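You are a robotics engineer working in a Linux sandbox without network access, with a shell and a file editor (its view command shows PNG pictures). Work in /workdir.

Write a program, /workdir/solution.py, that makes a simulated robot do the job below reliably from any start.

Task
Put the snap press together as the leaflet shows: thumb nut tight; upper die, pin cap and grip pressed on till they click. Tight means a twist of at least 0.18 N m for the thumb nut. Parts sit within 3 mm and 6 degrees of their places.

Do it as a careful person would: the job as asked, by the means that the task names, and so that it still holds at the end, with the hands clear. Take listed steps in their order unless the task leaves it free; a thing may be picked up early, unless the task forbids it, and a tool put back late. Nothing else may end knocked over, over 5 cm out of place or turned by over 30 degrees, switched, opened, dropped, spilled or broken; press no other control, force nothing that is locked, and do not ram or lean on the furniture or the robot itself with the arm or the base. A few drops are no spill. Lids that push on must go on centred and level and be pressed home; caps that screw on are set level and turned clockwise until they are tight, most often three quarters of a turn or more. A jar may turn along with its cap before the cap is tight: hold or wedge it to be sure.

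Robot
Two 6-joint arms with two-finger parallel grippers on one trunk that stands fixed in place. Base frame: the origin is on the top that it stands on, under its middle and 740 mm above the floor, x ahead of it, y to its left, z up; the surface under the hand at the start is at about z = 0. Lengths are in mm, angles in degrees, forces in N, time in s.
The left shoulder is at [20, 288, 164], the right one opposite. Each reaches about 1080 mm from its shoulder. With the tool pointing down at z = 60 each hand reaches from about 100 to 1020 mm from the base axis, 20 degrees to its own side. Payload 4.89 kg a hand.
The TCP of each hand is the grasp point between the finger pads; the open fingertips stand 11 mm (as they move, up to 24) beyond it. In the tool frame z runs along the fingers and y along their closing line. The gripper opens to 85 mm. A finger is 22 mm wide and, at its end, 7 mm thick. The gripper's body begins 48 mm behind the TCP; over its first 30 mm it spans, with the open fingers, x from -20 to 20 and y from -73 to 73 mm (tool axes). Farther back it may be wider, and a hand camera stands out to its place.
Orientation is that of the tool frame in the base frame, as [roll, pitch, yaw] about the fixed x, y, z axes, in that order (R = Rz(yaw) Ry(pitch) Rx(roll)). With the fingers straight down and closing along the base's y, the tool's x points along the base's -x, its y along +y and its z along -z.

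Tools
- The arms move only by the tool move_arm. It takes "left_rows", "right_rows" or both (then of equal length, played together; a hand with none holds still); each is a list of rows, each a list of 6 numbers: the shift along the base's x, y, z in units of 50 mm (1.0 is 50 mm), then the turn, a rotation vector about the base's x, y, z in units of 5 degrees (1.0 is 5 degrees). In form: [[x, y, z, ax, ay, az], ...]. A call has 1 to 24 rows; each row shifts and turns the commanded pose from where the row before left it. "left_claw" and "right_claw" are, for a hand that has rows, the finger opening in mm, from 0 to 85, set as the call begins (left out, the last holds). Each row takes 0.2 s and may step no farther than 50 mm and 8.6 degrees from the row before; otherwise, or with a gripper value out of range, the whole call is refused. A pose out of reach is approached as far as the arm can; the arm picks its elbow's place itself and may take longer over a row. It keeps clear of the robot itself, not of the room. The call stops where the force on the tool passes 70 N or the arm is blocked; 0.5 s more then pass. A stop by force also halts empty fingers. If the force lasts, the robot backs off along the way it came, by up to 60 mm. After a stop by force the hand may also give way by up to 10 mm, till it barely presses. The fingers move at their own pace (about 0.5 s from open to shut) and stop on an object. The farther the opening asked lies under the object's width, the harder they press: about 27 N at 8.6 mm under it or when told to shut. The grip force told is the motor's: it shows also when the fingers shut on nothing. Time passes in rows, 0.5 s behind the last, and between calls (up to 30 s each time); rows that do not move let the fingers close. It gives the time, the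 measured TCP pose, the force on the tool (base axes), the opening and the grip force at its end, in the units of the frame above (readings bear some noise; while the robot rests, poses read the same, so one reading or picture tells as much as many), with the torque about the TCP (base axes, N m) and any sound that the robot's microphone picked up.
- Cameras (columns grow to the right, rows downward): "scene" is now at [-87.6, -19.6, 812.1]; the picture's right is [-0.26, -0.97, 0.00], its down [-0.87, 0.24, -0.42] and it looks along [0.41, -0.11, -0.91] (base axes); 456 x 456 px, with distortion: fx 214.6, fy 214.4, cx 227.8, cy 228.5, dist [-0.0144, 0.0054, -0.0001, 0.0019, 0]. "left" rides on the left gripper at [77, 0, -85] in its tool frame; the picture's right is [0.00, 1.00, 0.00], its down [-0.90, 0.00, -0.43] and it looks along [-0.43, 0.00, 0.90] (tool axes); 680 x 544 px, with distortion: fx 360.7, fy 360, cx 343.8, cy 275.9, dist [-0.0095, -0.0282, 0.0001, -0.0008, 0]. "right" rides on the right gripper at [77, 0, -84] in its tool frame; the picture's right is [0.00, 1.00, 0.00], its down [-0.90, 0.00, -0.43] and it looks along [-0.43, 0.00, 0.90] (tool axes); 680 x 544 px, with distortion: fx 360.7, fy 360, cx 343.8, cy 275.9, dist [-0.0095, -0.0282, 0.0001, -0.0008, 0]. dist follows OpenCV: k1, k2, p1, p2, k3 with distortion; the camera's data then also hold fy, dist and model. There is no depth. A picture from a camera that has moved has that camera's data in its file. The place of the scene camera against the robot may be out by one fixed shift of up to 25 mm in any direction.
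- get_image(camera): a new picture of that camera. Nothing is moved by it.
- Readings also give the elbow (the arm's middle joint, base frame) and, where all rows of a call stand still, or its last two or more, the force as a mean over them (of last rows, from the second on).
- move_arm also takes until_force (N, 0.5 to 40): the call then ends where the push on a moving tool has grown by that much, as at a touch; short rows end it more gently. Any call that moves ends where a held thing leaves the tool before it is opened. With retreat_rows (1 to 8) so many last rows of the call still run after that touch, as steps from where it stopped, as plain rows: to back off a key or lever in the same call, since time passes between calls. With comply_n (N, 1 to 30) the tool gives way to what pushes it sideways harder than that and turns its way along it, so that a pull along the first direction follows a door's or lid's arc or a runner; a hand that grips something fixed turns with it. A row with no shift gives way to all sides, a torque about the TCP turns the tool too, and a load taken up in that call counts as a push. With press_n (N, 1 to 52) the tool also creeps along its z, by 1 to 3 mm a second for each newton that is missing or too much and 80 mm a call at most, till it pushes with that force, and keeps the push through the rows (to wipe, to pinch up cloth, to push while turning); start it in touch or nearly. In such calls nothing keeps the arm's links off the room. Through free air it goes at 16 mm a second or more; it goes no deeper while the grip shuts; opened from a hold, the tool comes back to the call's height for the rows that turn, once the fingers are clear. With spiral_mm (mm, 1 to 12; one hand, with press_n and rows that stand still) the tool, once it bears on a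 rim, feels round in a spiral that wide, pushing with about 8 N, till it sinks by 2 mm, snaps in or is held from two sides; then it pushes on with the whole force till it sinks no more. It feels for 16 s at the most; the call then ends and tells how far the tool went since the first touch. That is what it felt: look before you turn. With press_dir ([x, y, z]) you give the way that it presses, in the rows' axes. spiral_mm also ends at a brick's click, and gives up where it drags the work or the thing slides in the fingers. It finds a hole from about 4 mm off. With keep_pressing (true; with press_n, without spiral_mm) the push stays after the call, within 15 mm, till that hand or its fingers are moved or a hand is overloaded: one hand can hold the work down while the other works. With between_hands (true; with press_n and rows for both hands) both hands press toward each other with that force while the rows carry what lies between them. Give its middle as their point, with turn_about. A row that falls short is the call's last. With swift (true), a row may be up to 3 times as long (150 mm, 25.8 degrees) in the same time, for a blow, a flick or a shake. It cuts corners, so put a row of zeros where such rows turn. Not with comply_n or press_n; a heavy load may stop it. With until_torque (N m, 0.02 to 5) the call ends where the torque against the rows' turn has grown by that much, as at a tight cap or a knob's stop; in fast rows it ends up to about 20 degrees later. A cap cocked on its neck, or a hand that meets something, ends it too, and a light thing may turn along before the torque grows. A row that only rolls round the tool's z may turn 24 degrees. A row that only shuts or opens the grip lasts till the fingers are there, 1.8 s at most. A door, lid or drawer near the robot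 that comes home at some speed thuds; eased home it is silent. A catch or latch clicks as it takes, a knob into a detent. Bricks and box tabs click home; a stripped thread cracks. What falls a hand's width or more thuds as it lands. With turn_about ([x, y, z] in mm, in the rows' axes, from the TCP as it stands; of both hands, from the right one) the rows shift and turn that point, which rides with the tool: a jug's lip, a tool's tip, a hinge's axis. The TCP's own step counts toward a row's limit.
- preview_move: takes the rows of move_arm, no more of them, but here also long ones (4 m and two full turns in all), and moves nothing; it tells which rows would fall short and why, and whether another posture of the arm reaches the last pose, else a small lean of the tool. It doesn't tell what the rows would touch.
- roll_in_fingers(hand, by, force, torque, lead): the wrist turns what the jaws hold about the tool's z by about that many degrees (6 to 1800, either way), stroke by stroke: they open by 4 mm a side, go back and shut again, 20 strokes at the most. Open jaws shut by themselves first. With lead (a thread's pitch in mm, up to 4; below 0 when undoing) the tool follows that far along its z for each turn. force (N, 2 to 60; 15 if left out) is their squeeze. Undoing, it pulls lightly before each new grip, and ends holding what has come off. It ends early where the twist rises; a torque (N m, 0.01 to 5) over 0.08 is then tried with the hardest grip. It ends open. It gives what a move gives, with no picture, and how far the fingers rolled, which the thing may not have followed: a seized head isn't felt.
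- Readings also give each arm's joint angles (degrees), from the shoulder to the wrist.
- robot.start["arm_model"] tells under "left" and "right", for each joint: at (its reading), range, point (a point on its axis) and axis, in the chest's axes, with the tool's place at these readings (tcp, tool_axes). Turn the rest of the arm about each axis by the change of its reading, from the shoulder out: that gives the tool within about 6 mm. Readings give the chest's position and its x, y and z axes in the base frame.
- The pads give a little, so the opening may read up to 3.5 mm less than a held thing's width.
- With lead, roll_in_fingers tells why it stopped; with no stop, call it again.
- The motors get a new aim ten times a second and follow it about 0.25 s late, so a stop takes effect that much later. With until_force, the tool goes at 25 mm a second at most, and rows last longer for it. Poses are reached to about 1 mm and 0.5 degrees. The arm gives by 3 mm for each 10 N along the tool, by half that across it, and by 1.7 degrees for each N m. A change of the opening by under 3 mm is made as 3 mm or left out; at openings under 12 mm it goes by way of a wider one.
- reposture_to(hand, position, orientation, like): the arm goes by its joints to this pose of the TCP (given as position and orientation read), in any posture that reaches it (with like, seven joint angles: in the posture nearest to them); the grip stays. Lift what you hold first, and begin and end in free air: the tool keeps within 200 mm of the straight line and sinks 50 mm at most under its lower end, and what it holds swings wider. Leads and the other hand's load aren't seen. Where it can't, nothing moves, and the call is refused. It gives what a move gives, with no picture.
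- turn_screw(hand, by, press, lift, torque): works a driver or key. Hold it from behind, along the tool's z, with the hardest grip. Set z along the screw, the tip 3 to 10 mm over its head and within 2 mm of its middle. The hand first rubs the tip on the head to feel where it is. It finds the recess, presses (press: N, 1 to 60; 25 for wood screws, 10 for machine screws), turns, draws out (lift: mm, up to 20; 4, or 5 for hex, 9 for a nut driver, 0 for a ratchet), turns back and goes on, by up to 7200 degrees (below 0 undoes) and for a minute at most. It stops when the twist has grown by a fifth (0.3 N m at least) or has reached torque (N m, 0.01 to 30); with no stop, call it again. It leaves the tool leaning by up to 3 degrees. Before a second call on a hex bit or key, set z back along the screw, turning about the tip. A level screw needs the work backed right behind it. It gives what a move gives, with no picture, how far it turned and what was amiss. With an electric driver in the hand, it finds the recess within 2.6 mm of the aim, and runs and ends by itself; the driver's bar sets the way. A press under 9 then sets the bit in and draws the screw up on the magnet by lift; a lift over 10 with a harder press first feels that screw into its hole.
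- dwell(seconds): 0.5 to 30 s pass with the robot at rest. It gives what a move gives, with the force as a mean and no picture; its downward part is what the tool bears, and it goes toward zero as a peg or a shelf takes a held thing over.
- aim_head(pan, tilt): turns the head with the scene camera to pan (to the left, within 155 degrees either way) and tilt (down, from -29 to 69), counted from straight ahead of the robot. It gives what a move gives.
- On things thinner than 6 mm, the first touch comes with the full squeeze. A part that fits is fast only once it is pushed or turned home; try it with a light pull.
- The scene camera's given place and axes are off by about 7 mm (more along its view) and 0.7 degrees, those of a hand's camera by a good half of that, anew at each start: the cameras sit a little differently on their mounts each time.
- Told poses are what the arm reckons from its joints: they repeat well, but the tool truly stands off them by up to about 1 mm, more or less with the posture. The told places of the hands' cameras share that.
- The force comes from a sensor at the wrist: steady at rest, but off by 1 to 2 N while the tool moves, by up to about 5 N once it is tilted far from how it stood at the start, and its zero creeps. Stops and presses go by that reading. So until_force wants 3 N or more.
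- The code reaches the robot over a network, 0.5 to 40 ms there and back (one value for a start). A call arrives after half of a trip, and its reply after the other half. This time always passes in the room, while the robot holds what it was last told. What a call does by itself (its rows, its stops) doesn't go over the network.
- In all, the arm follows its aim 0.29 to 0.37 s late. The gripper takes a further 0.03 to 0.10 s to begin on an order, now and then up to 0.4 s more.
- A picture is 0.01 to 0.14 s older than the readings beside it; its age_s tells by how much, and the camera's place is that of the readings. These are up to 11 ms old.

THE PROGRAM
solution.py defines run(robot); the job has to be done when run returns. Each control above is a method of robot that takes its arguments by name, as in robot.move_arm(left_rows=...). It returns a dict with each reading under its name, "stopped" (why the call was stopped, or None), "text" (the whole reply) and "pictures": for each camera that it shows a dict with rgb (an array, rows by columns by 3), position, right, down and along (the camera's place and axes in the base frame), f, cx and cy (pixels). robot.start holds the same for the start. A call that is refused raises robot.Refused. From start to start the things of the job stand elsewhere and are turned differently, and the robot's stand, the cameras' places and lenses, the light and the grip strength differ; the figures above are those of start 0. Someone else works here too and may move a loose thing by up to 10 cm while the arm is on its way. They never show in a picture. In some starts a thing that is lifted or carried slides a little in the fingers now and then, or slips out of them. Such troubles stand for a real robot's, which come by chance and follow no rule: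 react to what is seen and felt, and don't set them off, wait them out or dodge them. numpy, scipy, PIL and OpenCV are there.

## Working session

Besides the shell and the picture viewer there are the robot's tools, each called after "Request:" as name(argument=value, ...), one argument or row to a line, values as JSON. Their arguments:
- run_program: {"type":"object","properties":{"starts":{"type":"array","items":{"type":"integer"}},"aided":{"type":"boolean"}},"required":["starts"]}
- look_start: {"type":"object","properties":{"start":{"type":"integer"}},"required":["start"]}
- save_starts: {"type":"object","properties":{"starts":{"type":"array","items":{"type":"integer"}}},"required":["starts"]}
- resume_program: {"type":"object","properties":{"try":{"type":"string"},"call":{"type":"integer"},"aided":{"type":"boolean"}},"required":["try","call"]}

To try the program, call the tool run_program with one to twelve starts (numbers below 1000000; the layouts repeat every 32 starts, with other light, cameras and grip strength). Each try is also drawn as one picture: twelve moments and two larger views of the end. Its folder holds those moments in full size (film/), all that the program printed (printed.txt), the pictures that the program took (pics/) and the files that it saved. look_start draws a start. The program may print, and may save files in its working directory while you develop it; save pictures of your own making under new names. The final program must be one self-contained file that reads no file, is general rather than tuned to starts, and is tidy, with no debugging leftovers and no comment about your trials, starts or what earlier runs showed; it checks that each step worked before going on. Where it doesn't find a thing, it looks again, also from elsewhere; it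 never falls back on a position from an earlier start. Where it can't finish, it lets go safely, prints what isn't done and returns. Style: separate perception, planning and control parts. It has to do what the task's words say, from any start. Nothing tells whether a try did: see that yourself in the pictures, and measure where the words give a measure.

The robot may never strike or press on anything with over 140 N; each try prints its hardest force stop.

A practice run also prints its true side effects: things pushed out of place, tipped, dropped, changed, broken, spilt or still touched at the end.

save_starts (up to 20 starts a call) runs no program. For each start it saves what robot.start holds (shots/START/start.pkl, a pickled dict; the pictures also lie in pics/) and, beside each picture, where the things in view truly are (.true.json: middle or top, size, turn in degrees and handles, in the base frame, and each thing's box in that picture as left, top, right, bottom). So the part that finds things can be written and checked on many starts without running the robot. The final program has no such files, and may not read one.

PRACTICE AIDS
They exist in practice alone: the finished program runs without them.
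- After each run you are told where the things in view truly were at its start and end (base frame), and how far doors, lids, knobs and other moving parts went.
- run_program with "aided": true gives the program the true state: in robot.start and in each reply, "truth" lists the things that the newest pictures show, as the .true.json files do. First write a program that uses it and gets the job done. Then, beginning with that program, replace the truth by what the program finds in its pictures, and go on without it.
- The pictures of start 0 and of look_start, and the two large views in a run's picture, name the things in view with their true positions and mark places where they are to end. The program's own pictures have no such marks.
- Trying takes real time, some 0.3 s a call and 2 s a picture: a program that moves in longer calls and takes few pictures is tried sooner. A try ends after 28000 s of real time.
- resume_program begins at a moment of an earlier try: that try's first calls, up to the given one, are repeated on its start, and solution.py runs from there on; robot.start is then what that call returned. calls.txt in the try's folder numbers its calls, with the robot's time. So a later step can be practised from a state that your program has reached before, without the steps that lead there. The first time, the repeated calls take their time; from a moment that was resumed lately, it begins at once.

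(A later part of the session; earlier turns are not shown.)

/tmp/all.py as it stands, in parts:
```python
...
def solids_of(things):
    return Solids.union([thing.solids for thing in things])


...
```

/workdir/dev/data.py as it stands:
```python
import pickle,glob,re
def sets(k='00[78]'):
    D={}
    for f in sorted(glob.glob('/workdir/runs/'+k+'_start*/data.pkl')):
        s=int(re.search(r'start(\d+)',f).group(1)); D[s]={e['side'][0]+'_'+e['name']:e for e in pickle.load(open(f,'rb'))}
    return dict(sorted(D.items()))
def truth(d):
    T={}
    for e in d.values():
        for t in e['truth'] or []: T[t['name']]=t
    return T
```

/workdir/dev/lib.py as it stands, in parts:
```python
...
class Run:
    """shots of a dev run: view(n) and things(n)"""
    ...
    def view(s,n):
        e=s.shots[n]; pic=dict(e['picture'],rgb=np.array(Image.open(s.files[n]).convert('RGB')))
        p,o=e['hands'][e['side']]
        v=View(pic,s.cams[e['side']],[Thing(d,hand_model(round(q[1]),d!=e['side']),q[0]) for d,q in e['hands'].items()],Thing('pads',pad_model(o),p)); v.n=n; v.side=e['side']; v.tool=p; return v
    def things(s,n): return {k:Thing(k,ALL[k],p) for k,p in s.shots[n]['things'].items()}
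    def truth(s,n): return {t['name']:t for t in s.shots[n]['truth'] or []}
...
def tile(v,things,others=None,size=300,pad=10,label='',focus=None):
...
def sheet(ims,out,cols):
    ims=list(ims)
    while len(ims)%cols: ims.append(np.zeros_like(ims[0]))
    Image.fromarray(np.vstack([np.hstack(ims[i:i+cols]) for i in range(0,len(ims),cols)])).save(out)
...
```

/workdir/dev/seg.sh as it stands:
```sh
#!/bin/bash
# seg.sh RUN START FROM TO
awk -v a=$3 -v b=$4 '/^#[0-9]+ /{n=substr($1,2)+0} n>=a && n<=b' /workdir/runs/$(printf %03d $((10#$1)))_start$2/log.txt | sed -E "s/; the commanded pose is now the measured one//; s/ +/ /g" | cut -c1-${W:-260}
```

```bash
cd /workdir; cat src/c_perception.py
```

```text
# =============================================================================
# Perception
# =============================================================================

def ramp(values, zero, one):
    return np.clip((values - zero) / (one - zero), 0, 1)


def disc(width):
    return cv2.getStructuringElement(cv2.MORPH_ELLIPSE, (width, width))


def likeness_of(colour, red, blue, image):
    """How much each pixel looks like a colour, from its log(R / G) and log(B / G)."""
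    if colour == "green":
        return ramp(red, -0.05, -0.2) * ramp(blue, 0.0, -0.1)
    if colour == "red":
        return ramp(red + blue, 0.3, 0.42)
    if colour == "brown":
        return ramp(red + blue / 2, 0.03, 0.08) * ramp(red + blue, 0.26, 0.18)
    if colour == "bench":
        return ramp(red + blue / 2, 0.08, 0.04) * ramp(red - blue, 0.14, 0.26) * ramp(red + blue, -0.4, -0.28)
    if colour == "brass":
        brass = ramp(red + blue, -0.25, -0.45) * ramp(red, -0.1, 0.0)
        glare = ramp(image[..., 1], 0.8, 0.92) * cv2.dilate(brass, disc(17))
        return np.maximum(brass, glare)
    grey = ramp(red - blue, 0.32, 0.14) * ramp(red, -0.2, -0.1)
    if colour == "paper":
        bright = ramp(image[..., 1] / np.percentile(image[..., 1], 90), 0.66, 0.76).astype(np.float32)
        return cv2.morphologyEx(grey * bright, cv2.MORPH_CLOSE, np.ones((41, 41)))
    if colour == "wire":
        shade = np.log(image[..., 1] + 0.05)
        streaks = cv2.blur(np.abs(shade - cv2.medianBlur(shade, 5)), (5, 5))
        streaks = ramp(cv2.morphologyEx(streaks, cv2.MORPH_CLOSE, disc(5)), 0.012, 0.03)
        return np.maximum(streaks, grey * 0.5) * cv2.dilate(ramp(red - blue, 0.4, 0.25), disc(5))
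    return grey


BENCH = (120, 620), (-680, 680)
FLOOR = Box((-400, 1000), (-1000, 1000), (-100, -3)).solid
BENCH_TINT = np.array([0.13, -0.27])


class Thing:
    """A rigid thing of the scene at the pose where it is believed to be."""

    def __init__(self, name, model, pose):
        self.name, self.model, self.pose = name, model, pose

    @property
    def solids(self):
        return self.model.solids.moved(self.pose)

    @property
    def centre(self):
        return carry(self.pose, self.model.centre)

    @property
    def middle(self):
        """Its own axes, set at its centre."""
        return self.pose @ shift(*self.model.centre)

    @property
    def balls(self):
        return placed(self.pose, self.model.balls)

    @property
    def is_level(self):
        """Whether its z stands upright or lies flat."""
        return not 0.01 < abs(self.pose[2, 2]) < 0.99995

    def is_near(self, pose, distance, angle):
        axes = (2,) if self.model.is_round else (0, 2)
        return (np.linalg.norm(self.centre - self.at(pose).centre) < distance
                and all(angle_between(self.pose[:3, axis], pose[:3, axis]) < angle for axis in axes))

    def at(self, pose):
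        return Thing(self.name, self.model, pose)

    def about_centre(self, move):
        return self.at(self.middle @ move @ shift(*-self.model.centre))


class Camera:
    """What is learnt about a camera: how it sits against its told pose, and its colour cast."""

    def __init__(self):
        self.pose, self.cast = SAME, None

    def balance(self, tints):
        """Takes the cast from the bench, which fills most of the camera's first picture."""
        offsets = tints.reshape(-1, 2)[::7] - BENCH_TINT
        counts, *bins = np.histogram2d(*offsets.T, bins=25, range=[(-0.125, 0.125)] * 2)
        peak = np.unravel_index(cv2.GaussianBlur(counts, (0, 0), 1.5).argmax(), counts.shape)
        self.cast = np.array([edges[k] + 0.005 for edges, k in zip(bins, peak)], np.float32)


def paint(hulls, corner, size):
    """The mask of these convex patches in a window of a picture."""
    mask = np.zeros(size[::-1], np.uint8)
    for pixels in hulls:
        cv2.fillConvexPoly(mask, cv2.convexHull(np.round((pixels - corner) * 8).astype(np.int32)), 1, shift=3)
    return mask


class Lens:
    """Where a camera stands and how it projects; hands are the grippers as they stood."""

    def __init__(self, picture, frame, hands):
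        self.frame, self.hands = frame, hands
        self.hand_solids = Solids.union([hand.solids for hand in hands]).grown(1.5)
        self.focal = np.array([picture["f"], picture.get("fy", picture["f"])])
        self.middle = np.array([picture["cx"], picture["cy"]])
        self.distortion = picture.get("dist", np.zeros(5))
        self.size = np.array(picture["rgb"].shape[1::-1])

    @property
    def eye(self):
        return self.frame[:3, 3]

    def project(self, points):
        local = carry(inverse(self.frame), points)
        flat = local[..., :2] / np.maximum(local[..., 2:], 1)
        square = np.minimum((flat ** 2).sum(-1, keepdims=True), 2)
        k1, k2, p1, p2, k3 = self.distortion
        skew = np.array([p2, p1])
        scale = 1 + square * (k1 + square * (k2 + square * k3)) + 2 * (flat @ skew)[..., None]
        return np.clip((flat * scale + square * skew) * self.focal + self.middle, -9000, 9000)

    def frames(self, pixels, border=4):
        return ((pixels > border) & (pixels < self.size - 1 - border)).all(-1)

    def hulls(self, pose, pieces):
        """The convex pieces of a thing at this pose, as far as they lie ahead of the camera, as pixels."""
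        found = []
        for corners in (carry(pose, piece) for piece in pieces):
            depths = (corners - self.eye)[:, None] @ self.frame[:3, 2] - 25
            ahead = depths[:, 0] > 0
            if ahead.all():
                found.append(self.project(corners))
            elif ahead.any():
                shares = depths[ahead, None] / (depths[ahead, None] - depths[~ahead])
                cuts = corners[ahead, None] + shares * (corners[~ahead] - corners[ahead, None])
                found.append(self.project(np.vstack([corners[ahead], *cuts])))
        return found

    def silhouette(self, things, trim=True):
        return paint([hull for thing in things
                      for hull in self.hulls(thing.pose, thing.model.all_hulls if trim else thing.model.hulls)],
                     (0, 0), self.size)

    def outline(self, thing, others):
        """Points, pixels and pixel normals of the edges of a thing that can be seen."""
        edges = thing.model.outline(carry(inverse(thing.pose), self.eye))
        points = carry(thing.pose, edges[:, :3])
        pixels = self.project(points)
        blockers = (others.grown(-1) + self.hand_solids).in_line(thing.centre, self.eye, thing.model.radius)
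        seen = self.frames(pixels) & ~blockers.hide(points, self.eye)
        points, pixels = points[seen], pixels[seen]
        tangents = unit(self.project(points + 0.2 * edges[seen, 3:] @ thing.pose[:3, :3].T) - pixels)
        return points, pixels, tangents[:, ::-1] * (-1, 1)


def sample(image, pixels):
    pixels = pixels.astype(np.float32)
    return cv2.remap(image, pixels[..., 0], pixels[..., 1], cv2.INTER_CUBIC if image.ndim == 3 else cv2.INTER_LINEAR,
                     borderMode=cv2.BORDER_REPLICATE)


class View(Lens):
    """A picture; pose is the small error with which the arm held the camera for it."""

    def __init__(self, picture, camera, hands, pads):
        self.pads = pads
        self.told = shift(*picture["position"])
        self.told[:3, :3] = Rotation.from_matrix(
            np.column_stack([picture[axis] for axis in ("right", "down", "along")])).as_matrix()
        self.camera, self.pose = camera, SAME
        super().__init__(picture, None, hands)
        self.refresh()
        self.image = cv2.GaussianBlur(picture["rgb"].astype(np.float32) / 255, (0, 0), 0.7)
        self._likeness = {}
        if camera.cast is None:
            camera.balance(self.tints)

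    @property
    def tints(self):
        logs = np.log(cv2.GaussianBlur(self.image, (0, 0), 0.7) + 0.025)
        return logs[..., ::2] - logs[..., 1:2]

    def covered(self):
        """The pixels that the robot's hands take up."""
        return self.silhouette(self.hands)

    def refresh(self):
        self.frame = self.told @ self.camera.pose @ self.pose

    def likeness(self, colour):
        """The map of a colour; the last few are kept."""
        if colour not in self._likeness:
            tints = self.tints - self.camera.cast
            self._likeness = dict(list(self._likeness.items())[-2:])
            self._likeness[colour] = likeness_of(colour, tints[..., 0], tints[..., 1], self.image)
        return self._likeness[colour]

    def cross_sections(self, thing, pixels, normals, steps):
        """Along each normal: how strong an edge there is, and how the thing's colour ends there."""
        tangents = normals[:, ::-1] * (-1, 1)
        lines = pixels[:, None] + normals[:, None] * steps[:, None]
        shades = sum(sample(self.image, lines + aside * tangents[:, None]) for aside in (-1.2, 0, 1.2)) / 3
        slopes = np.linalg.norm(np.gradient(shades, steps, axis=1), axis=2)
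        slopes /= np.sqrt(shades.mean((1, 2)) + 0.02)[:, None]
        flanks = pixels[:, None] + normals[:, None] * np.array([[-2.0], [2.0]])
        inside = sample(self.silhouette([thing], trim=False), flanks)
        outward = inside[:, :1].astype(float) - inside[:, 1:]
        width = round(4 / (steps[1] - steps[0]))
        kernel = np.r_[np.ones(width), 0, -np.ones(width)][None] / width
        fall = cv2.filter2D(sample(self.likeness(thing.model.colour), lines), -1, kernel,
                            borderType=cv2.BORDER_REPLICATE)
        return slopes, fall * outward

    def match(self, thing, pixels, normals, reach):
        """How far along each normal the edge really lies, and how much to trust that."""
        steps = np.arange(-reach - 4, reach + 4.1, 0.5)
        slopes, fall = self.cross_sections(thing, pixels, normals, steps)
        peaks = (slopes >= np.roll(slopes, 1, 1)) & (slopes > np.roll(slopes, -1, 1)) & (np.abs(steps) <= reach)
        quality = peaks * slopes / (slopes + 0.08) * np.maximum(0.5 + fall, 0.1)
        best = np.clip((quality * np.exp(-(steps / reach) ** 2)).argmax(1), 1, len(steps) - 2)
        rows = np.arange(len(best))
        before, top, after = (slopes[rows, best + k] for k in (-1, 0, 1))
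        fine = np.clip((before - after) / np.minimum(2 * (before - 2 * top + after), -1e-9), -0.5, 0.5)
        return steps[best] + 0.5 * fine, quality[rows, best] * (top > 0.025)


SLACK = (0.5, 0.5, 0.5, 0.08, 0.08, 0.08)
BETWEEN_ARMS = (1, 1, 1, 0.12, 0.12, 0.12)
ON_BENCH = (10, 10, 0, 0, 0, 10)
IN_FINGERS = (2, 0.25, 2, 0.5, 2, 0.5)
ASKEW_IN_FINGERS = (2, 0.4, 2, 1, 3, 1)
LOOSE_IN_FINGERS = (3, 0.5, 3, 4, 4, 4)


def solids_of(things):
    return Solids.union([thing.solids for thing in things])


def sightings(thing, views, known):
    """What a fit of a thing rests on: each view, with the solids that may hide the thing in it."""
    others = solids_of(other for other in known if other.name != thing.name)
    return [(view, thing, others) for view in views]


def fit(seen, freedoms, reaches=(6, 4, 3, 2, 2), focus=None):
    """Adjusts poses so that the edges of the things seen fall on the edges in the pictures.

    A freedom is (owner, spreads) or (owner, spreads, frame): the owner's pose may
    shift along and turn about the frame's axes by about so much.  Owners are
    things, cameras or views.  If a focus is given, the edges near that point count most.
    """
    owners = [freedom[0] for freedom in freedoms]
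    frames = [freedom[2] if len(freedom) > 2 else freedom[0].middle if isinstance(freedom[0], Thing) else None
              for freedom in freedoms]
    firsts = [owner.pose for owner in owners]
    firmness = 1 / np.maximum(np.concatenate([freedom[1] for freedom in freedoms]), 1e-4) ** 2
    change = np.zeros(6 * len(owners))
    for reach in reaches:
        equations = []
        for view, thing, others in seen:
            points, pixels, normals = view.outline(thing, others)
            if len(points) < 4:
                continue
            local = carry(inverse(view.frame), points)
            sideways = normals * view.focal / local[:, 2:]
            pull = np.column_stack([sideways, -(sideways * local[:, :2]).sum(1) / local[:, 2]]) @ view.frame[:3, :3].T
            rates = np.zeros((len(points), len(change)))
            for k, owner in enumerate(owners):
                if owner in (thing, view, view.camera):
                    frame, sign = (frames[k], 1) if owner is thing else (view.frame, -1)
                    origin = carry(frame, change[6 * k:6 * k + 3] * (owner is thing))
                    twist = np.radians(np.cross(points - origin, pull))
                    rates[:, 6 * k:6 * k + 6] = sign * np.hstack([pull @ frame[:3, :3], twist @ frame[:3, :3]])
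            offsets, trust = view.match(thing, pixels, normals, reach)
            if focus is not None:
                trust = trust * 2 / (1 + ((points - focus) ** 2).sum(1) / 45 ** 2)
            equations.append((rates, offsets, trust))
        if not equations:
            return
        rates, offsets, trust = (np.concatenate(part) for part in zip(*equations))
        step = np.zeros_like(change)
        for width in (reach, reach / 2, reach / 3, reach / 3):
            weights = trust / (1 + ((offsets - rates @ step) / width) ** 2) ** 2 / max(1, reach / 3) ** 2
            step = np.linalg.solve(rates.T @ (rates * weights[:, None]) + np.diag(firmness),
                                   rates.T @ (weights * offsets) - firmness * change)
        change += step
        for owner, frame, first, amounts in zip(owners, frames, firsts, change.reshape(-1, 6)):
            move = shift(*amounts[:3]) @ turn(*amounts[3:])
            owner.pose = first @ move if frame is None else frame @ move @ inverse(frame) @ first
        for view, _, _ in seen:
            view.refresh()


def edge_grades(seen):
    """From 0 to 1, how well the pictures bear out each piece of edge of the things seen."""
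    grades = []
    for view, thing, others in seen:
        _, pixels, normals = view.outline(thing, others)
        if len(pixels) >= 4:
            steps = np.arange(-5, 5.1, 0.5)
            slopes, _ = view.cross_sections(thing, pixels, normals, steps)
            close = slopes[:, np.abs(steps) <= 0.6].max(1)
            beside = np.median(slopes[:, np.abs(steps) > 1.6], axis=1)
            grades += list(np.clip((close - beside) / (close + 0.04), 0, 1))
    return grades


def sharpness(seen):
    grades = edge_grades(seen)
    return sum(grades) / (len(grades) + 5)


def calibrate(press, views, known):
    """Learns the pose of the press and how the cameras sit, from the press and the finger pads.

    Tells whether all views bear the result out; if they don't, it has begun anew from several guesses.
    """
    seen, guess = sightings(press, views, known), press.pose
    cameras = list(dict.fromkeys(view.camera for view in views))
    freedoms = [(press, (5, 5, 0, 0, 0, 3))] + [(camera, (3, 3, 7, 0.4, 0.4, 0.4)) for camera in cameras]
    for x, y in sorted(itertools.product((0, -7, 7), repeat=2), key=np.linalg.norm):
        press.pose = shift(x, y, 0) @ guess
        for view in views:
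            view.pose = view.camera.pose = SAME
            view.refresh()
        fit(seen, freedoms, (36, 30, 24, 20, 16, 12, 8, 6, 4, 3))
        fingers = [copy.copy(view) for view in views]
        for view in fingers:
            view.hand_solids = Solids()
        fit(seen + [(view, view.pads, Solids()) for view in fingers],
            freedoms + [(view, SLACK) for view in views], (6, 4, 3, 2, 2, 2))
        if min(sharpness([sighting]) for sighting in seen) > 0.38:
            return True
    return False


def follow_up(thing, views, known):
    """Corrects the pose of a thing that lies still by the last of these views; tells whether it may be there."""
    if len(edge_grades(sightings(thing, views[-1:], known))) < 12:
        return True
    lean = 0.2 if thing.is_level and abs(thing.pose[2, 2]) > 0.5 else 2
    spreads = (2, 2, 1, lean, lean, 0 if thing.model.is_round else 2)
    for reaches, slack in (((6, 4, 3, 2, 2), SLACK), ((14, 10, 6, 4, 3, 2), BETWEEN_ARMS)):
        fit(sightings(thing, views, known), [(thing, spreads)] + [(view, slack) for view in views[:-1]], reaches)
        grade = sharpness(sightings(thing, views[-1:], known))
        if grade > 0.4:
            break
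    return grade > 0.25


def slid(thing, pinch, views, known):
    """The pose of a held thing, which may have slid and turned between the pads, about their pinch.

    A pose is graded by all the edges that speak for it, so that it gains nothing by being hidden.
    """
    count = len(edge_grades(sightings(thing, views, known))) + 5
    others = solids_of(other for other in known if other is not thing)

    def tried(x, z, angle, spreads):
        guess = thing.at(pinch @ shift(x, 0, z) @ turn(0, angle, 0) @ inverse(pinch) @ thing.pose)
        seen = sightings(guess, views, known)
        fit(seen, [(guess, spreads, pinch)], (8, 6, 4, 3, 2))
        grades = np.array(edge_grades(seen))
        sunk = -others.grown(-2).clearance(guess.balls, 0)
        return 0.25 + (grades - 0.25).sum() / max(count, len(grades)) - 0.03 * sunk, guess.pose

    grade, pose = tried(0, 0, 0, IN_FINGERS)
    for doubtful, gain, slips in (
            (0.55, 0.05, itertools.product((-6, 0, 6), (-6, 0, 6), (-16, -8, 0, 8, 16), [ASKEW_IN_FINGERS])),
            (0.38, 0.12, itertools.product((-8, 0, 8), (-8, 0, 8), range(-48, 49, 12), [LOOSE_IN_FINGERS]))):
        if grade < doubtful:
            (best, found), = by_score(itertools.starmap(tried, slips), 1)
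            if best > max(grade, 0.3) + gain:
                grade, pose = best, found
    return pose


class Patches:
    """The patches of one colour in a view that no known thing accounts for."""

    def __init__(self, view, colour, known):
        def beside(taken):
            return 1 - cv2.dilate(taken | view.covered, disc(5)).astype(np.float32)

        known = [thing for thing in known if (thing.model.colour == "brown") == (colour == "brown")]
        alike = [hull for thing in known for hull in view.hulls(thing.pose, thing.model.hulls_like(colour))]
        self.view, self.open = view, beside(view.silhouette(known))
        self.map = (cv2.morphologyEx(view.likeness(colour), cv2.MORPH_CLOSE, disc(3))
                    * beside(paint(alike, (0, 0), view.size)))

    def shows(self, points):
        pixels = self.view.project(points)
        return self.view.frames(pixels) & (sample(self.view.covered, pixels) == 0)

    def blobs(self, points, girth):
        """How much the points lie in the middle of a patch about so thick."""
        widths = girth * self.view.focal[0] / np.linalg.norm(points - self.view.eye, axis=-1)
        sizes = np.round(np.log(widths) / 0.3)
        pixels, shown, scores = self.view.project(points), self.shows(points), np.zeros(widths.shape)
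        for size in np.unique(sizes[shown]):
            inner, outer = (cv2.blur(self.map, (round(math.exp(0.3 * size) * times) | 1,) * 2) for times in (0.8, 2.2))
            scores += (shown & (sizes == size)) * sample(inner - outer, pixels)
        return scores

    def overlap(self, thing, apron):
        """The areas that a thing's silhouette and the patches there, or on an apron round it, share and cover."""
        hulls = self.view.hulls(thing.pose, thing.model.hulls)
        pixels = np.vstack(hulls or [np.full((1, 2), -99)])
        border = int(np.clip(max(0.15 * np.ptp(pixels, axis=0).min(),
                                 apron * self.view.focal[0] / np.linalg.norm(thing.centre - self.view.eye)), 6, 60))
        low = np.clip(pixels.min(0) - border - 2, 0, self.view.size).astype(int)
        high = np.clip(pixels.max(0) + border + 2, 0, self.view.size).astype(int)
        if (high <= low).any():
            return 0, 0
        window = np.s_[low[1]:high[1], low[0]:high[0]]
        mask = paint(hulls, low, high - low)
        rim = cv2.dilate(mask, np.ones((2 * border + 1,) * 2, np.uint8)) - mask
        shown = self.map[window]
        mirrors = paint(self.view.hulls(thing.pose, thing.model.mirrors), low, high - low)
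        due = np.maximum(shown, 0.2 + 0.8 * self.open[window] * (1 - mirrors))
        return (shown * mask).sum(), (due * mask + shown * rim).sum()


def overlap(thing, patches, apron=0.0):
    common, either = np.sum([patch.overlap(thing, apron) for patch in patches], axis=0)
    return common / (either + 1)


def climb(thing, patches, spreads):
    """Shifts and turns a thing, as far as its spreads let it, to where it overlaps best."""
    best = overlap(thing, patches)
    moves = [move for move, free in zip(np.diag([thing.model.radius / 12 + 1.5] * 3 + [9] * 3), spreads) if free]
    for scale, move, sign in itertools.product((1, 0.4), moves * 2, (1, -1)):
        step = shift(*sign * scale * move[:3]) @ turn(*sign * scale * move[3:])
        for _ in range(8):
            moved = thing.about_centre(step)
            score = overlap(moved, patches)
            if score <= best:
                break
            thing, best = moved, score
    return best, thing


def spots(patches, girth, region, count):
    """Places in a region (three spans) where the views agree on a patch about so thick.

    Each place that is taken counts against its neighbours, so that one large patch doesn't yield them all.
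    """
    def agreement(points):
        seen = sum((patch.shows(points) for patch in patches), np.zeros(points.shape[:2]))
        return sum(patch.blobs(points, girth) for patch in patches) / (seen + 1.0) * (seen >= min(2, len(patches)))

    step = max(3.0, girth / 8)
    grid = np.stack(np.meshgrid(spread(*region[0], step), spread(*region[1], step), spread(*region[2], 2 * step)), -1)
    grid = grid.reshape(len(grid), -1, 3)
    scores = np.vstack([agreement(rows) for rows in np.array_split(grid, 1 + grid.size // 400000)])
    scores, grid, found = scores[scores > 0.04], grid[scores > 0.04], []
    while len(found) < count and len(scores):
        found.append(grid[scores.argmax()])
        apart = np.linalg.norm((grid - found[-1])[:, :2], axis=1)
        scores = scores * (1 - 0.15 * (apart < 90))
        scores, grid = scores[apart > girth * 0.45], grid[apart > girth * 0.45]
    return found


APRON = 25.0


def likely_turns(model, upright_only):
    if upright_only:
        return [turn(0, 0, yaw) for yaw in (range(-30, 31, 10) if model is LEAFLET else range(0, 360, 15))]
    if model.is_round:
        return [turn(0, 0, yaw) @ turn(0, tilt, 0) for tilt, step in
                ((0, 360), (25, 60), (50, 30), (75, 22), (90, 22), (105, 22), (130, 45), (180, 360))
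                for yaw in range(0, 360, step)]
    return [turn(0, 0, yaw) @ turn(*lean) for yaw in range(0, 180, 10)
            for lean in ((0, 0, 0), (30, 0, 0), (-30, 0, 0), (90, 0, 0), (0, 90, 0))]


def by_score(entries, count):
    return sorted(entries, key=lambda entry: -entry[0])[:count]


def at_same_place(thing, others):
    """How many of some other guesses put a thing at much the same place."""
    return sum(np.linalg.norm(thing.centre - other.centre) < 20 + thing.model.radius / 3 for other in others)


def varied(entries, count, crowd):
    """The best of some entries (score, thing, ...), with no more than a crowd of them at one place."""
    kept = []
    for entry in by_score(entries, len(entries)):
        if at_same_place(entry[1], [other[1] for other in kept]) < crowd:
            kept.append(entry)
    return kept[:count]


def look_alikes(thing, patches):
    """Other poses in which a thing would show much the same silhouette, as (overlap, thing)."""
    model = thing.model
    if model.is_round:
        axes = UP, UP + 0.02, thing.pose[:3, 2] * (1, 1, 0) + 1e-6
        turns = [pointing(axis) @ twin for axis in axes for twin in model.twins]
        others = [thing.at(shift(*thing.centre) @ turned @ shift(*-model.centre)) for turned in turns]
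    else:
        others = [thing.about_centre(twin @ turn(*roll * model.length_axis))
                  for twin in model.twins for roll in range(-80, 81, 20)]
        others = [other for _, other in by_score(((overlap(other, patches), other) for other in others), 14)]
    return [climb(other, patches, (1, 1, 1)) for other in others]


def search(thing, views, known, region, upright_only=False, tried=(), ruled_out=()):
    """Looks for a thing in a region; gives (merit, thing) for the best poses, the best first.

    Poses to be tried besides may be given, and guesses that have proved wrong.  A merit runs from 0 to 1.
    """
    model, known = thing.model, [other for other in known if other.name != thing.name]
    spreads = ON_BENCH if upright_only else (10, 10, 10, 20, 20, 0 if model.is_round else 20)
    patches = [Patches(view, model.colour, known) for view in views]
    blockers, apron = solids_of(known).grown(-3), APRON * (model.colour == "grey")

    def witnesses(point):
        clear = [patch for patch in patches if patch.shows(point[None, None]).all()
                 and (upright_only or not blockers.hide(point[None] + 5 * UP, patch.view.eye).all())]
        return sorted(clear, key=lambda patch: np.linalg.norm(patch.view.eye - point))[:4] or patches

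    def rated(guess, near):
        seen = sightings(guess, [patch.view for patch in near], known)
        stands = model.is_round and guess.is_level and abs(guess.pose[2, 2]) > 0.5
        fit(seen, [(guess, (10, 10, 10, 0, 0, 0) if stands else spreads)], (8, 5, 4, 3, 2))
        stayed = any(guess.is_near(pose, 7, 10) for pose in tried)
        gap = 0 if upright_only or stayed else (blockers + FLOOR).clearance(guess.balls)
        sunk, afloat = max(-gap, 0), max(min(gap - 8, guess.balls[:, 2].min() - 30), 0)
        askew = 0.25 < abs(guess.pose[2, 2]) < 0.98
        overturned = not model.is_round and guess.pose[2, 2] < -0.95
        merit = (overlap(guess, near, apron) + 2 * sharpness(seen)) / 3
        merit += 0.02 * stands + 0.04 * stayed
        return merit - 0.02 * sunk - 0.005 * afloat - 0.03 * askew - 0.08 * overturned, guess

    rough, wide = [], np.ptp(region[0]) > 99 and not upright_only
    for spot in spots(patches, model.girth, region, 16 if wide else 8):
        near = witnesses(spot)
        guesses = (thing.at(shift(*spot) @ turned @ shift(*-model.centre))
                   for turned in likely_turns(model, upright_only))
        rough += by_score(((overlap(guess, near), guess, near) for guess in guesses), 2 if wide else 6)
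    climbed = [(climb(guess, near, spreads)[1], near) for _, guess, near in by_score(rough, 32 if wide else 14)]
    climbed = [(overlap(guess, near, apron * wide), guess, near) for guess, near in climbed
               if not at_same_place(guess, ruled_out)]
    starts = [(guess, near) for _, guess, near in varied(climbed, 10 if wide else 9, 2 if wide else 8)]
    starts += [(thing.at(pose), witnesses(thing.at(pose).centre)) for pose in tried]
    results = [rated(guess.about_centre(twin), near) for guess, near in starts for twin in model.twins]
    for _, guess in varied(results, 3 if wide else 1, 1):
        if upright_only:
            results = [rated(other, patches) for other in (climb(guess, patches, spreads)[1], guess)]
        else:
            near = witnesses(guess.centre)
            results += [rated(other, near) for _, other in look_alikes(guess, near)]
    return by_score(results, len(results))


def candidates(results, count):
    """The things at the most promising places that a search has given."""
    return [thing for merit, thing in varied(results, count, 1) if merit > 0.25]


def heaps(views, known, area=BENCH, cell=12.0):
    """Columns around what else lies on the bench: the places where no view shows the bare top."""
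    grid = np.stack(np.meshgrid(*(np.arange(*span, cell) for span in (*area, (cell / 2, 90)))), -1)
    strange, plain = 0, 0
    for view in views:
        pixels = view.project(grid.reshape(len(grid), -1, 3))
        tall = view.silhouette([thing for thing in known if thing.centre[2] > 80]) | view.covered
        shown = view.frames(pixels) & (sample(cv2.dilate(tall, disc(15)), pixels) == 0)
        usual = np.maximum(view.likeness("bench"), cv2.dilate(view.silhouette(known), disc(7)))
        usual = sample(usual, pixels) > 0.5
        strange, plain = strange + (shown & ~usual), plain + (shown & usual)
    filled = ((strange >= 2) & (plain <= strange / 4)).reshape(grid.shape[:3])
    ground = cv2.morphologyEx(filled[..., 0].astype(np.uint8), cv2.MORPH_OPEN, np.ones((3, 3), np.uint8))
    heights = ground * np.cumprod(filled, axis=2).sum(2) * cell
    return Solids.union([Solids.one(shift(*grid[i, j, 0, :2], 0), (cell / 2, cell / 2, heights[i, j]), False)
                         for i, j in np.argwhere(heights)])


def fringe_of(thing, views, known):
    """What else lies close by a thing, as finely as close views of it tell."""
    reach = thing.model.radius + 25
    return heaps(views, known, [(middle - reach, middle + reach) for middle in thing.centre[:2]], 4.0)
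```

```bash
cd /workdir; cat /tmp/t88.py; grep -n "calib\|picked\|plan " runs/048_start218/log.txt | cut -c1-250; W=250 dev/seg.sh 048 218 270 303
```

```text
exec(open('/workdir/dev/lib.py').read())
R=Run(sys.argv[1]); ns=[int(a) for a in sys.argv[3:]] or list(R.shots)
print(list(R.shots))
ims=[]
for n in ns:
    v=R.view(n); im=(255*np.clip(v.image,0,1)**.75).astype(np.uint8).copy(); cv2.putText(im,f'{n}{v.side}',(5,20),0,.7,(0,255,255),2); ims.append(im)
sheet(ims,sys.argv[2],2 if len(ims)<5 else 3)
2:#54 t52   calib True 0.58 press c[330.47  40.27 106.65] ax[ 0. -0.  1.] err[ 0.47 10.27  8.65] tilt 0 [-1.25 -1.11 -1.04 -0.21 -0.19  0.52] [-1.4   3.14 -7.11 -0.05 -0.21  0.04]
14:#62 t89   plan right w4 to seat tip r4.9 h21.7 pick h91 t30 camdn fringe 0 30 11s
17:#78 t132   picked edge guide opening 4.0 cpu 1s
18:#78 t132 == state picked edge guide
27:#110 t183   plan left w28 to seat tip r6.6 h6.9 pick h180 t25 camup fringe 0 30 14s
30:#125 t221   picked thumb nut opening 28.1 cpu 1s
31:#125 t221 == state picked thumb nut
47:#271 t512   plan left w19 to seat tip r7.0 h22.1 pick h149 t60 camup fringe 0 30 5s
50:#288 t545   picked lower die opening 18.8 cpu 3s
51:#288 t545 == state picked lower die
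70:#382 t726   plan right w19 to seat tip r7.0 h22.1 pick h-70 t12 camup fringe 0 30 2s
73:#398 t753   picked lower die opening 18.8 cpu 1s
74:#398 t753 == state picked lower die
83:#433 t813   plan left w30.5 to seat tip r0.0 h29.0 pick h90 t0 camup fringe 0 30 2s
86:#451 t842   picked guide bushing opening 30.7 cpu 1s
87:#451 t842 == state picked guide bushing
96:#484 t884   plan left w20.5 to seat tip r0.0 h6.8 pick h90 t0 camdn fringe 0 30 1s
99:#496 t898   picked return spring opening 21.1 cpu 0s
100:#496 t898 == state picked return spring
108:#527 t934   plan left w25 to seat tip r0.0 h76.6 pick h90 t0 camdn fringe 0 30 1s
111:#540 t952   picked ram opening 24.8 cpu 1s
112:#540 t952 == state picked ram
121:#575 t1001   plan left w14 to small board[271.87 235.5   16.45] tip r0.0 h6.2 pick h160 t50 camup fringe 0 30 30s
124:#593 t1059   picked upper die opening 13.2 cpu 1s
125:#593 t1059 == state picked upper die
129:#607 t1076   plan right w14 to seat tip r2.7 h15.5 pick h-142 t41 camup fringe 0 30 21s
132:#621 t1116   picked upper die opening 13.5 cpu 0s
133:#621 t1116 == state picked upper die
144:#671 t1190   plan right w13.8 to seat tip r8.0 h42.6 pick h-1 t0 camup fringe 0 30 2s
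147:#684 t1211   picked press lever opening 13.9 cpu 1s
148:#684 t1211 == state picked press lever
158:#717 t1255   plan right w19 to seat tip r7.9 h49.6 pick h170 t45 camup fringe 0 30 1s
161:#732 t1276   picked pivot pin opening 19.1 cpu 0s
162:#732 t1276 == state picked pivot pin
171:#767 t1343   plan right w20 to seat tip r7.9 h9.0 pick h-110 t45 camdn fringe 0 30 4s
174:#785 t1376   picked pin cap opening 19.5 cpu 1s
175:#785 t1376 == state picked pin cap
186:#835 t1456   plan right w23 to seat tip r8.2 h32.6 pick h160 t18 camup fringe 180 16 5s
189:#846 t1477   picked lever grip opening 22.1 cpu 1s
190:#846 t1477 == state picked lever grip
#271 t512 search 0.76 lower die c[386.27 233.43 29.89] ax[-0. 0. 1.] err[ 2.27 0.43 -1.11] tilt 0 3s
#271 t512 plan left w19 to seat tip r7.0 h22.1 pick h149 t60 camup fringe 0 30 5s
#279 t534 follow 0.48 d[-0.55 -0.59 0.27] lower die c[385.71 232.84 30.16] ax[-0. 0. 1.] err[ 1.71 -0.16 -0.84] tilt 0
#285 t541 follow 0.50 d[-0.29 -0.59 0.09] lower die c[385.42 232.26 30.25] ax[-0. 0. 1.] err[ 1.42 -0.74 -0.75] tilt 0
#288 t545 picked lower die opening 18.8 cpu 3s
#288 t545 == state picked lower die
#303 t571 press [0.57, 0.58, 0.57] [330.04 28.97 0.22 0.04 0.01 0.01] [329.0, 30.0, 98.0]
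#303 t571 slid search 3s [ -6.02 0.2 -0.07 -0.04 -15.43 -0.15]
#303 t571 gauge 0.42 h110 t60 camup views 3 d[-7.56 0.33 -3.69] r[ -0.04 -15.09 -0.18] slack [0. 0. 0.] [ 0.75 -0.01 1.6 ] [ 0.74 -0.01 1.65] lower die c[332.28 -13.34 51.84] ax[-0.1 0.24 0.96] err[ 3.28 -7.34 -5.16] tilt 0 | host [-0. 0. 0.]
```

```bash
cd /workdir; cat > /tmp/t112.py <<'E'
exec(open('/workdir/dev/lib.py').read())
R=Run(sys.argv[1]); lo,hi=int(sys.argv[3]),int(sys.argv[4]); name=sys.argv[5]
ims=[]
for n in R.shots:
    if lo<=n<=hi:
        v=R.view(n); T=R.things(n); t=T[name]
        tr=R.truth(n).get(name)
        ims.append(tile(v,[t],solids_of(x for x in T.values() if x is not t),size=400,pad=55,label=f'{n}{v.side[0]} {tr and (tr["centre"],tr["tilt"])}',focus=t))
sheet(ims,sys.argv[2],3)
E
OMP_NUM_THREADS=1 python3 /tmp/t112.py 048_start218 /tmp/o.png 284 330 "lower die"
```

```text
(no output)
```

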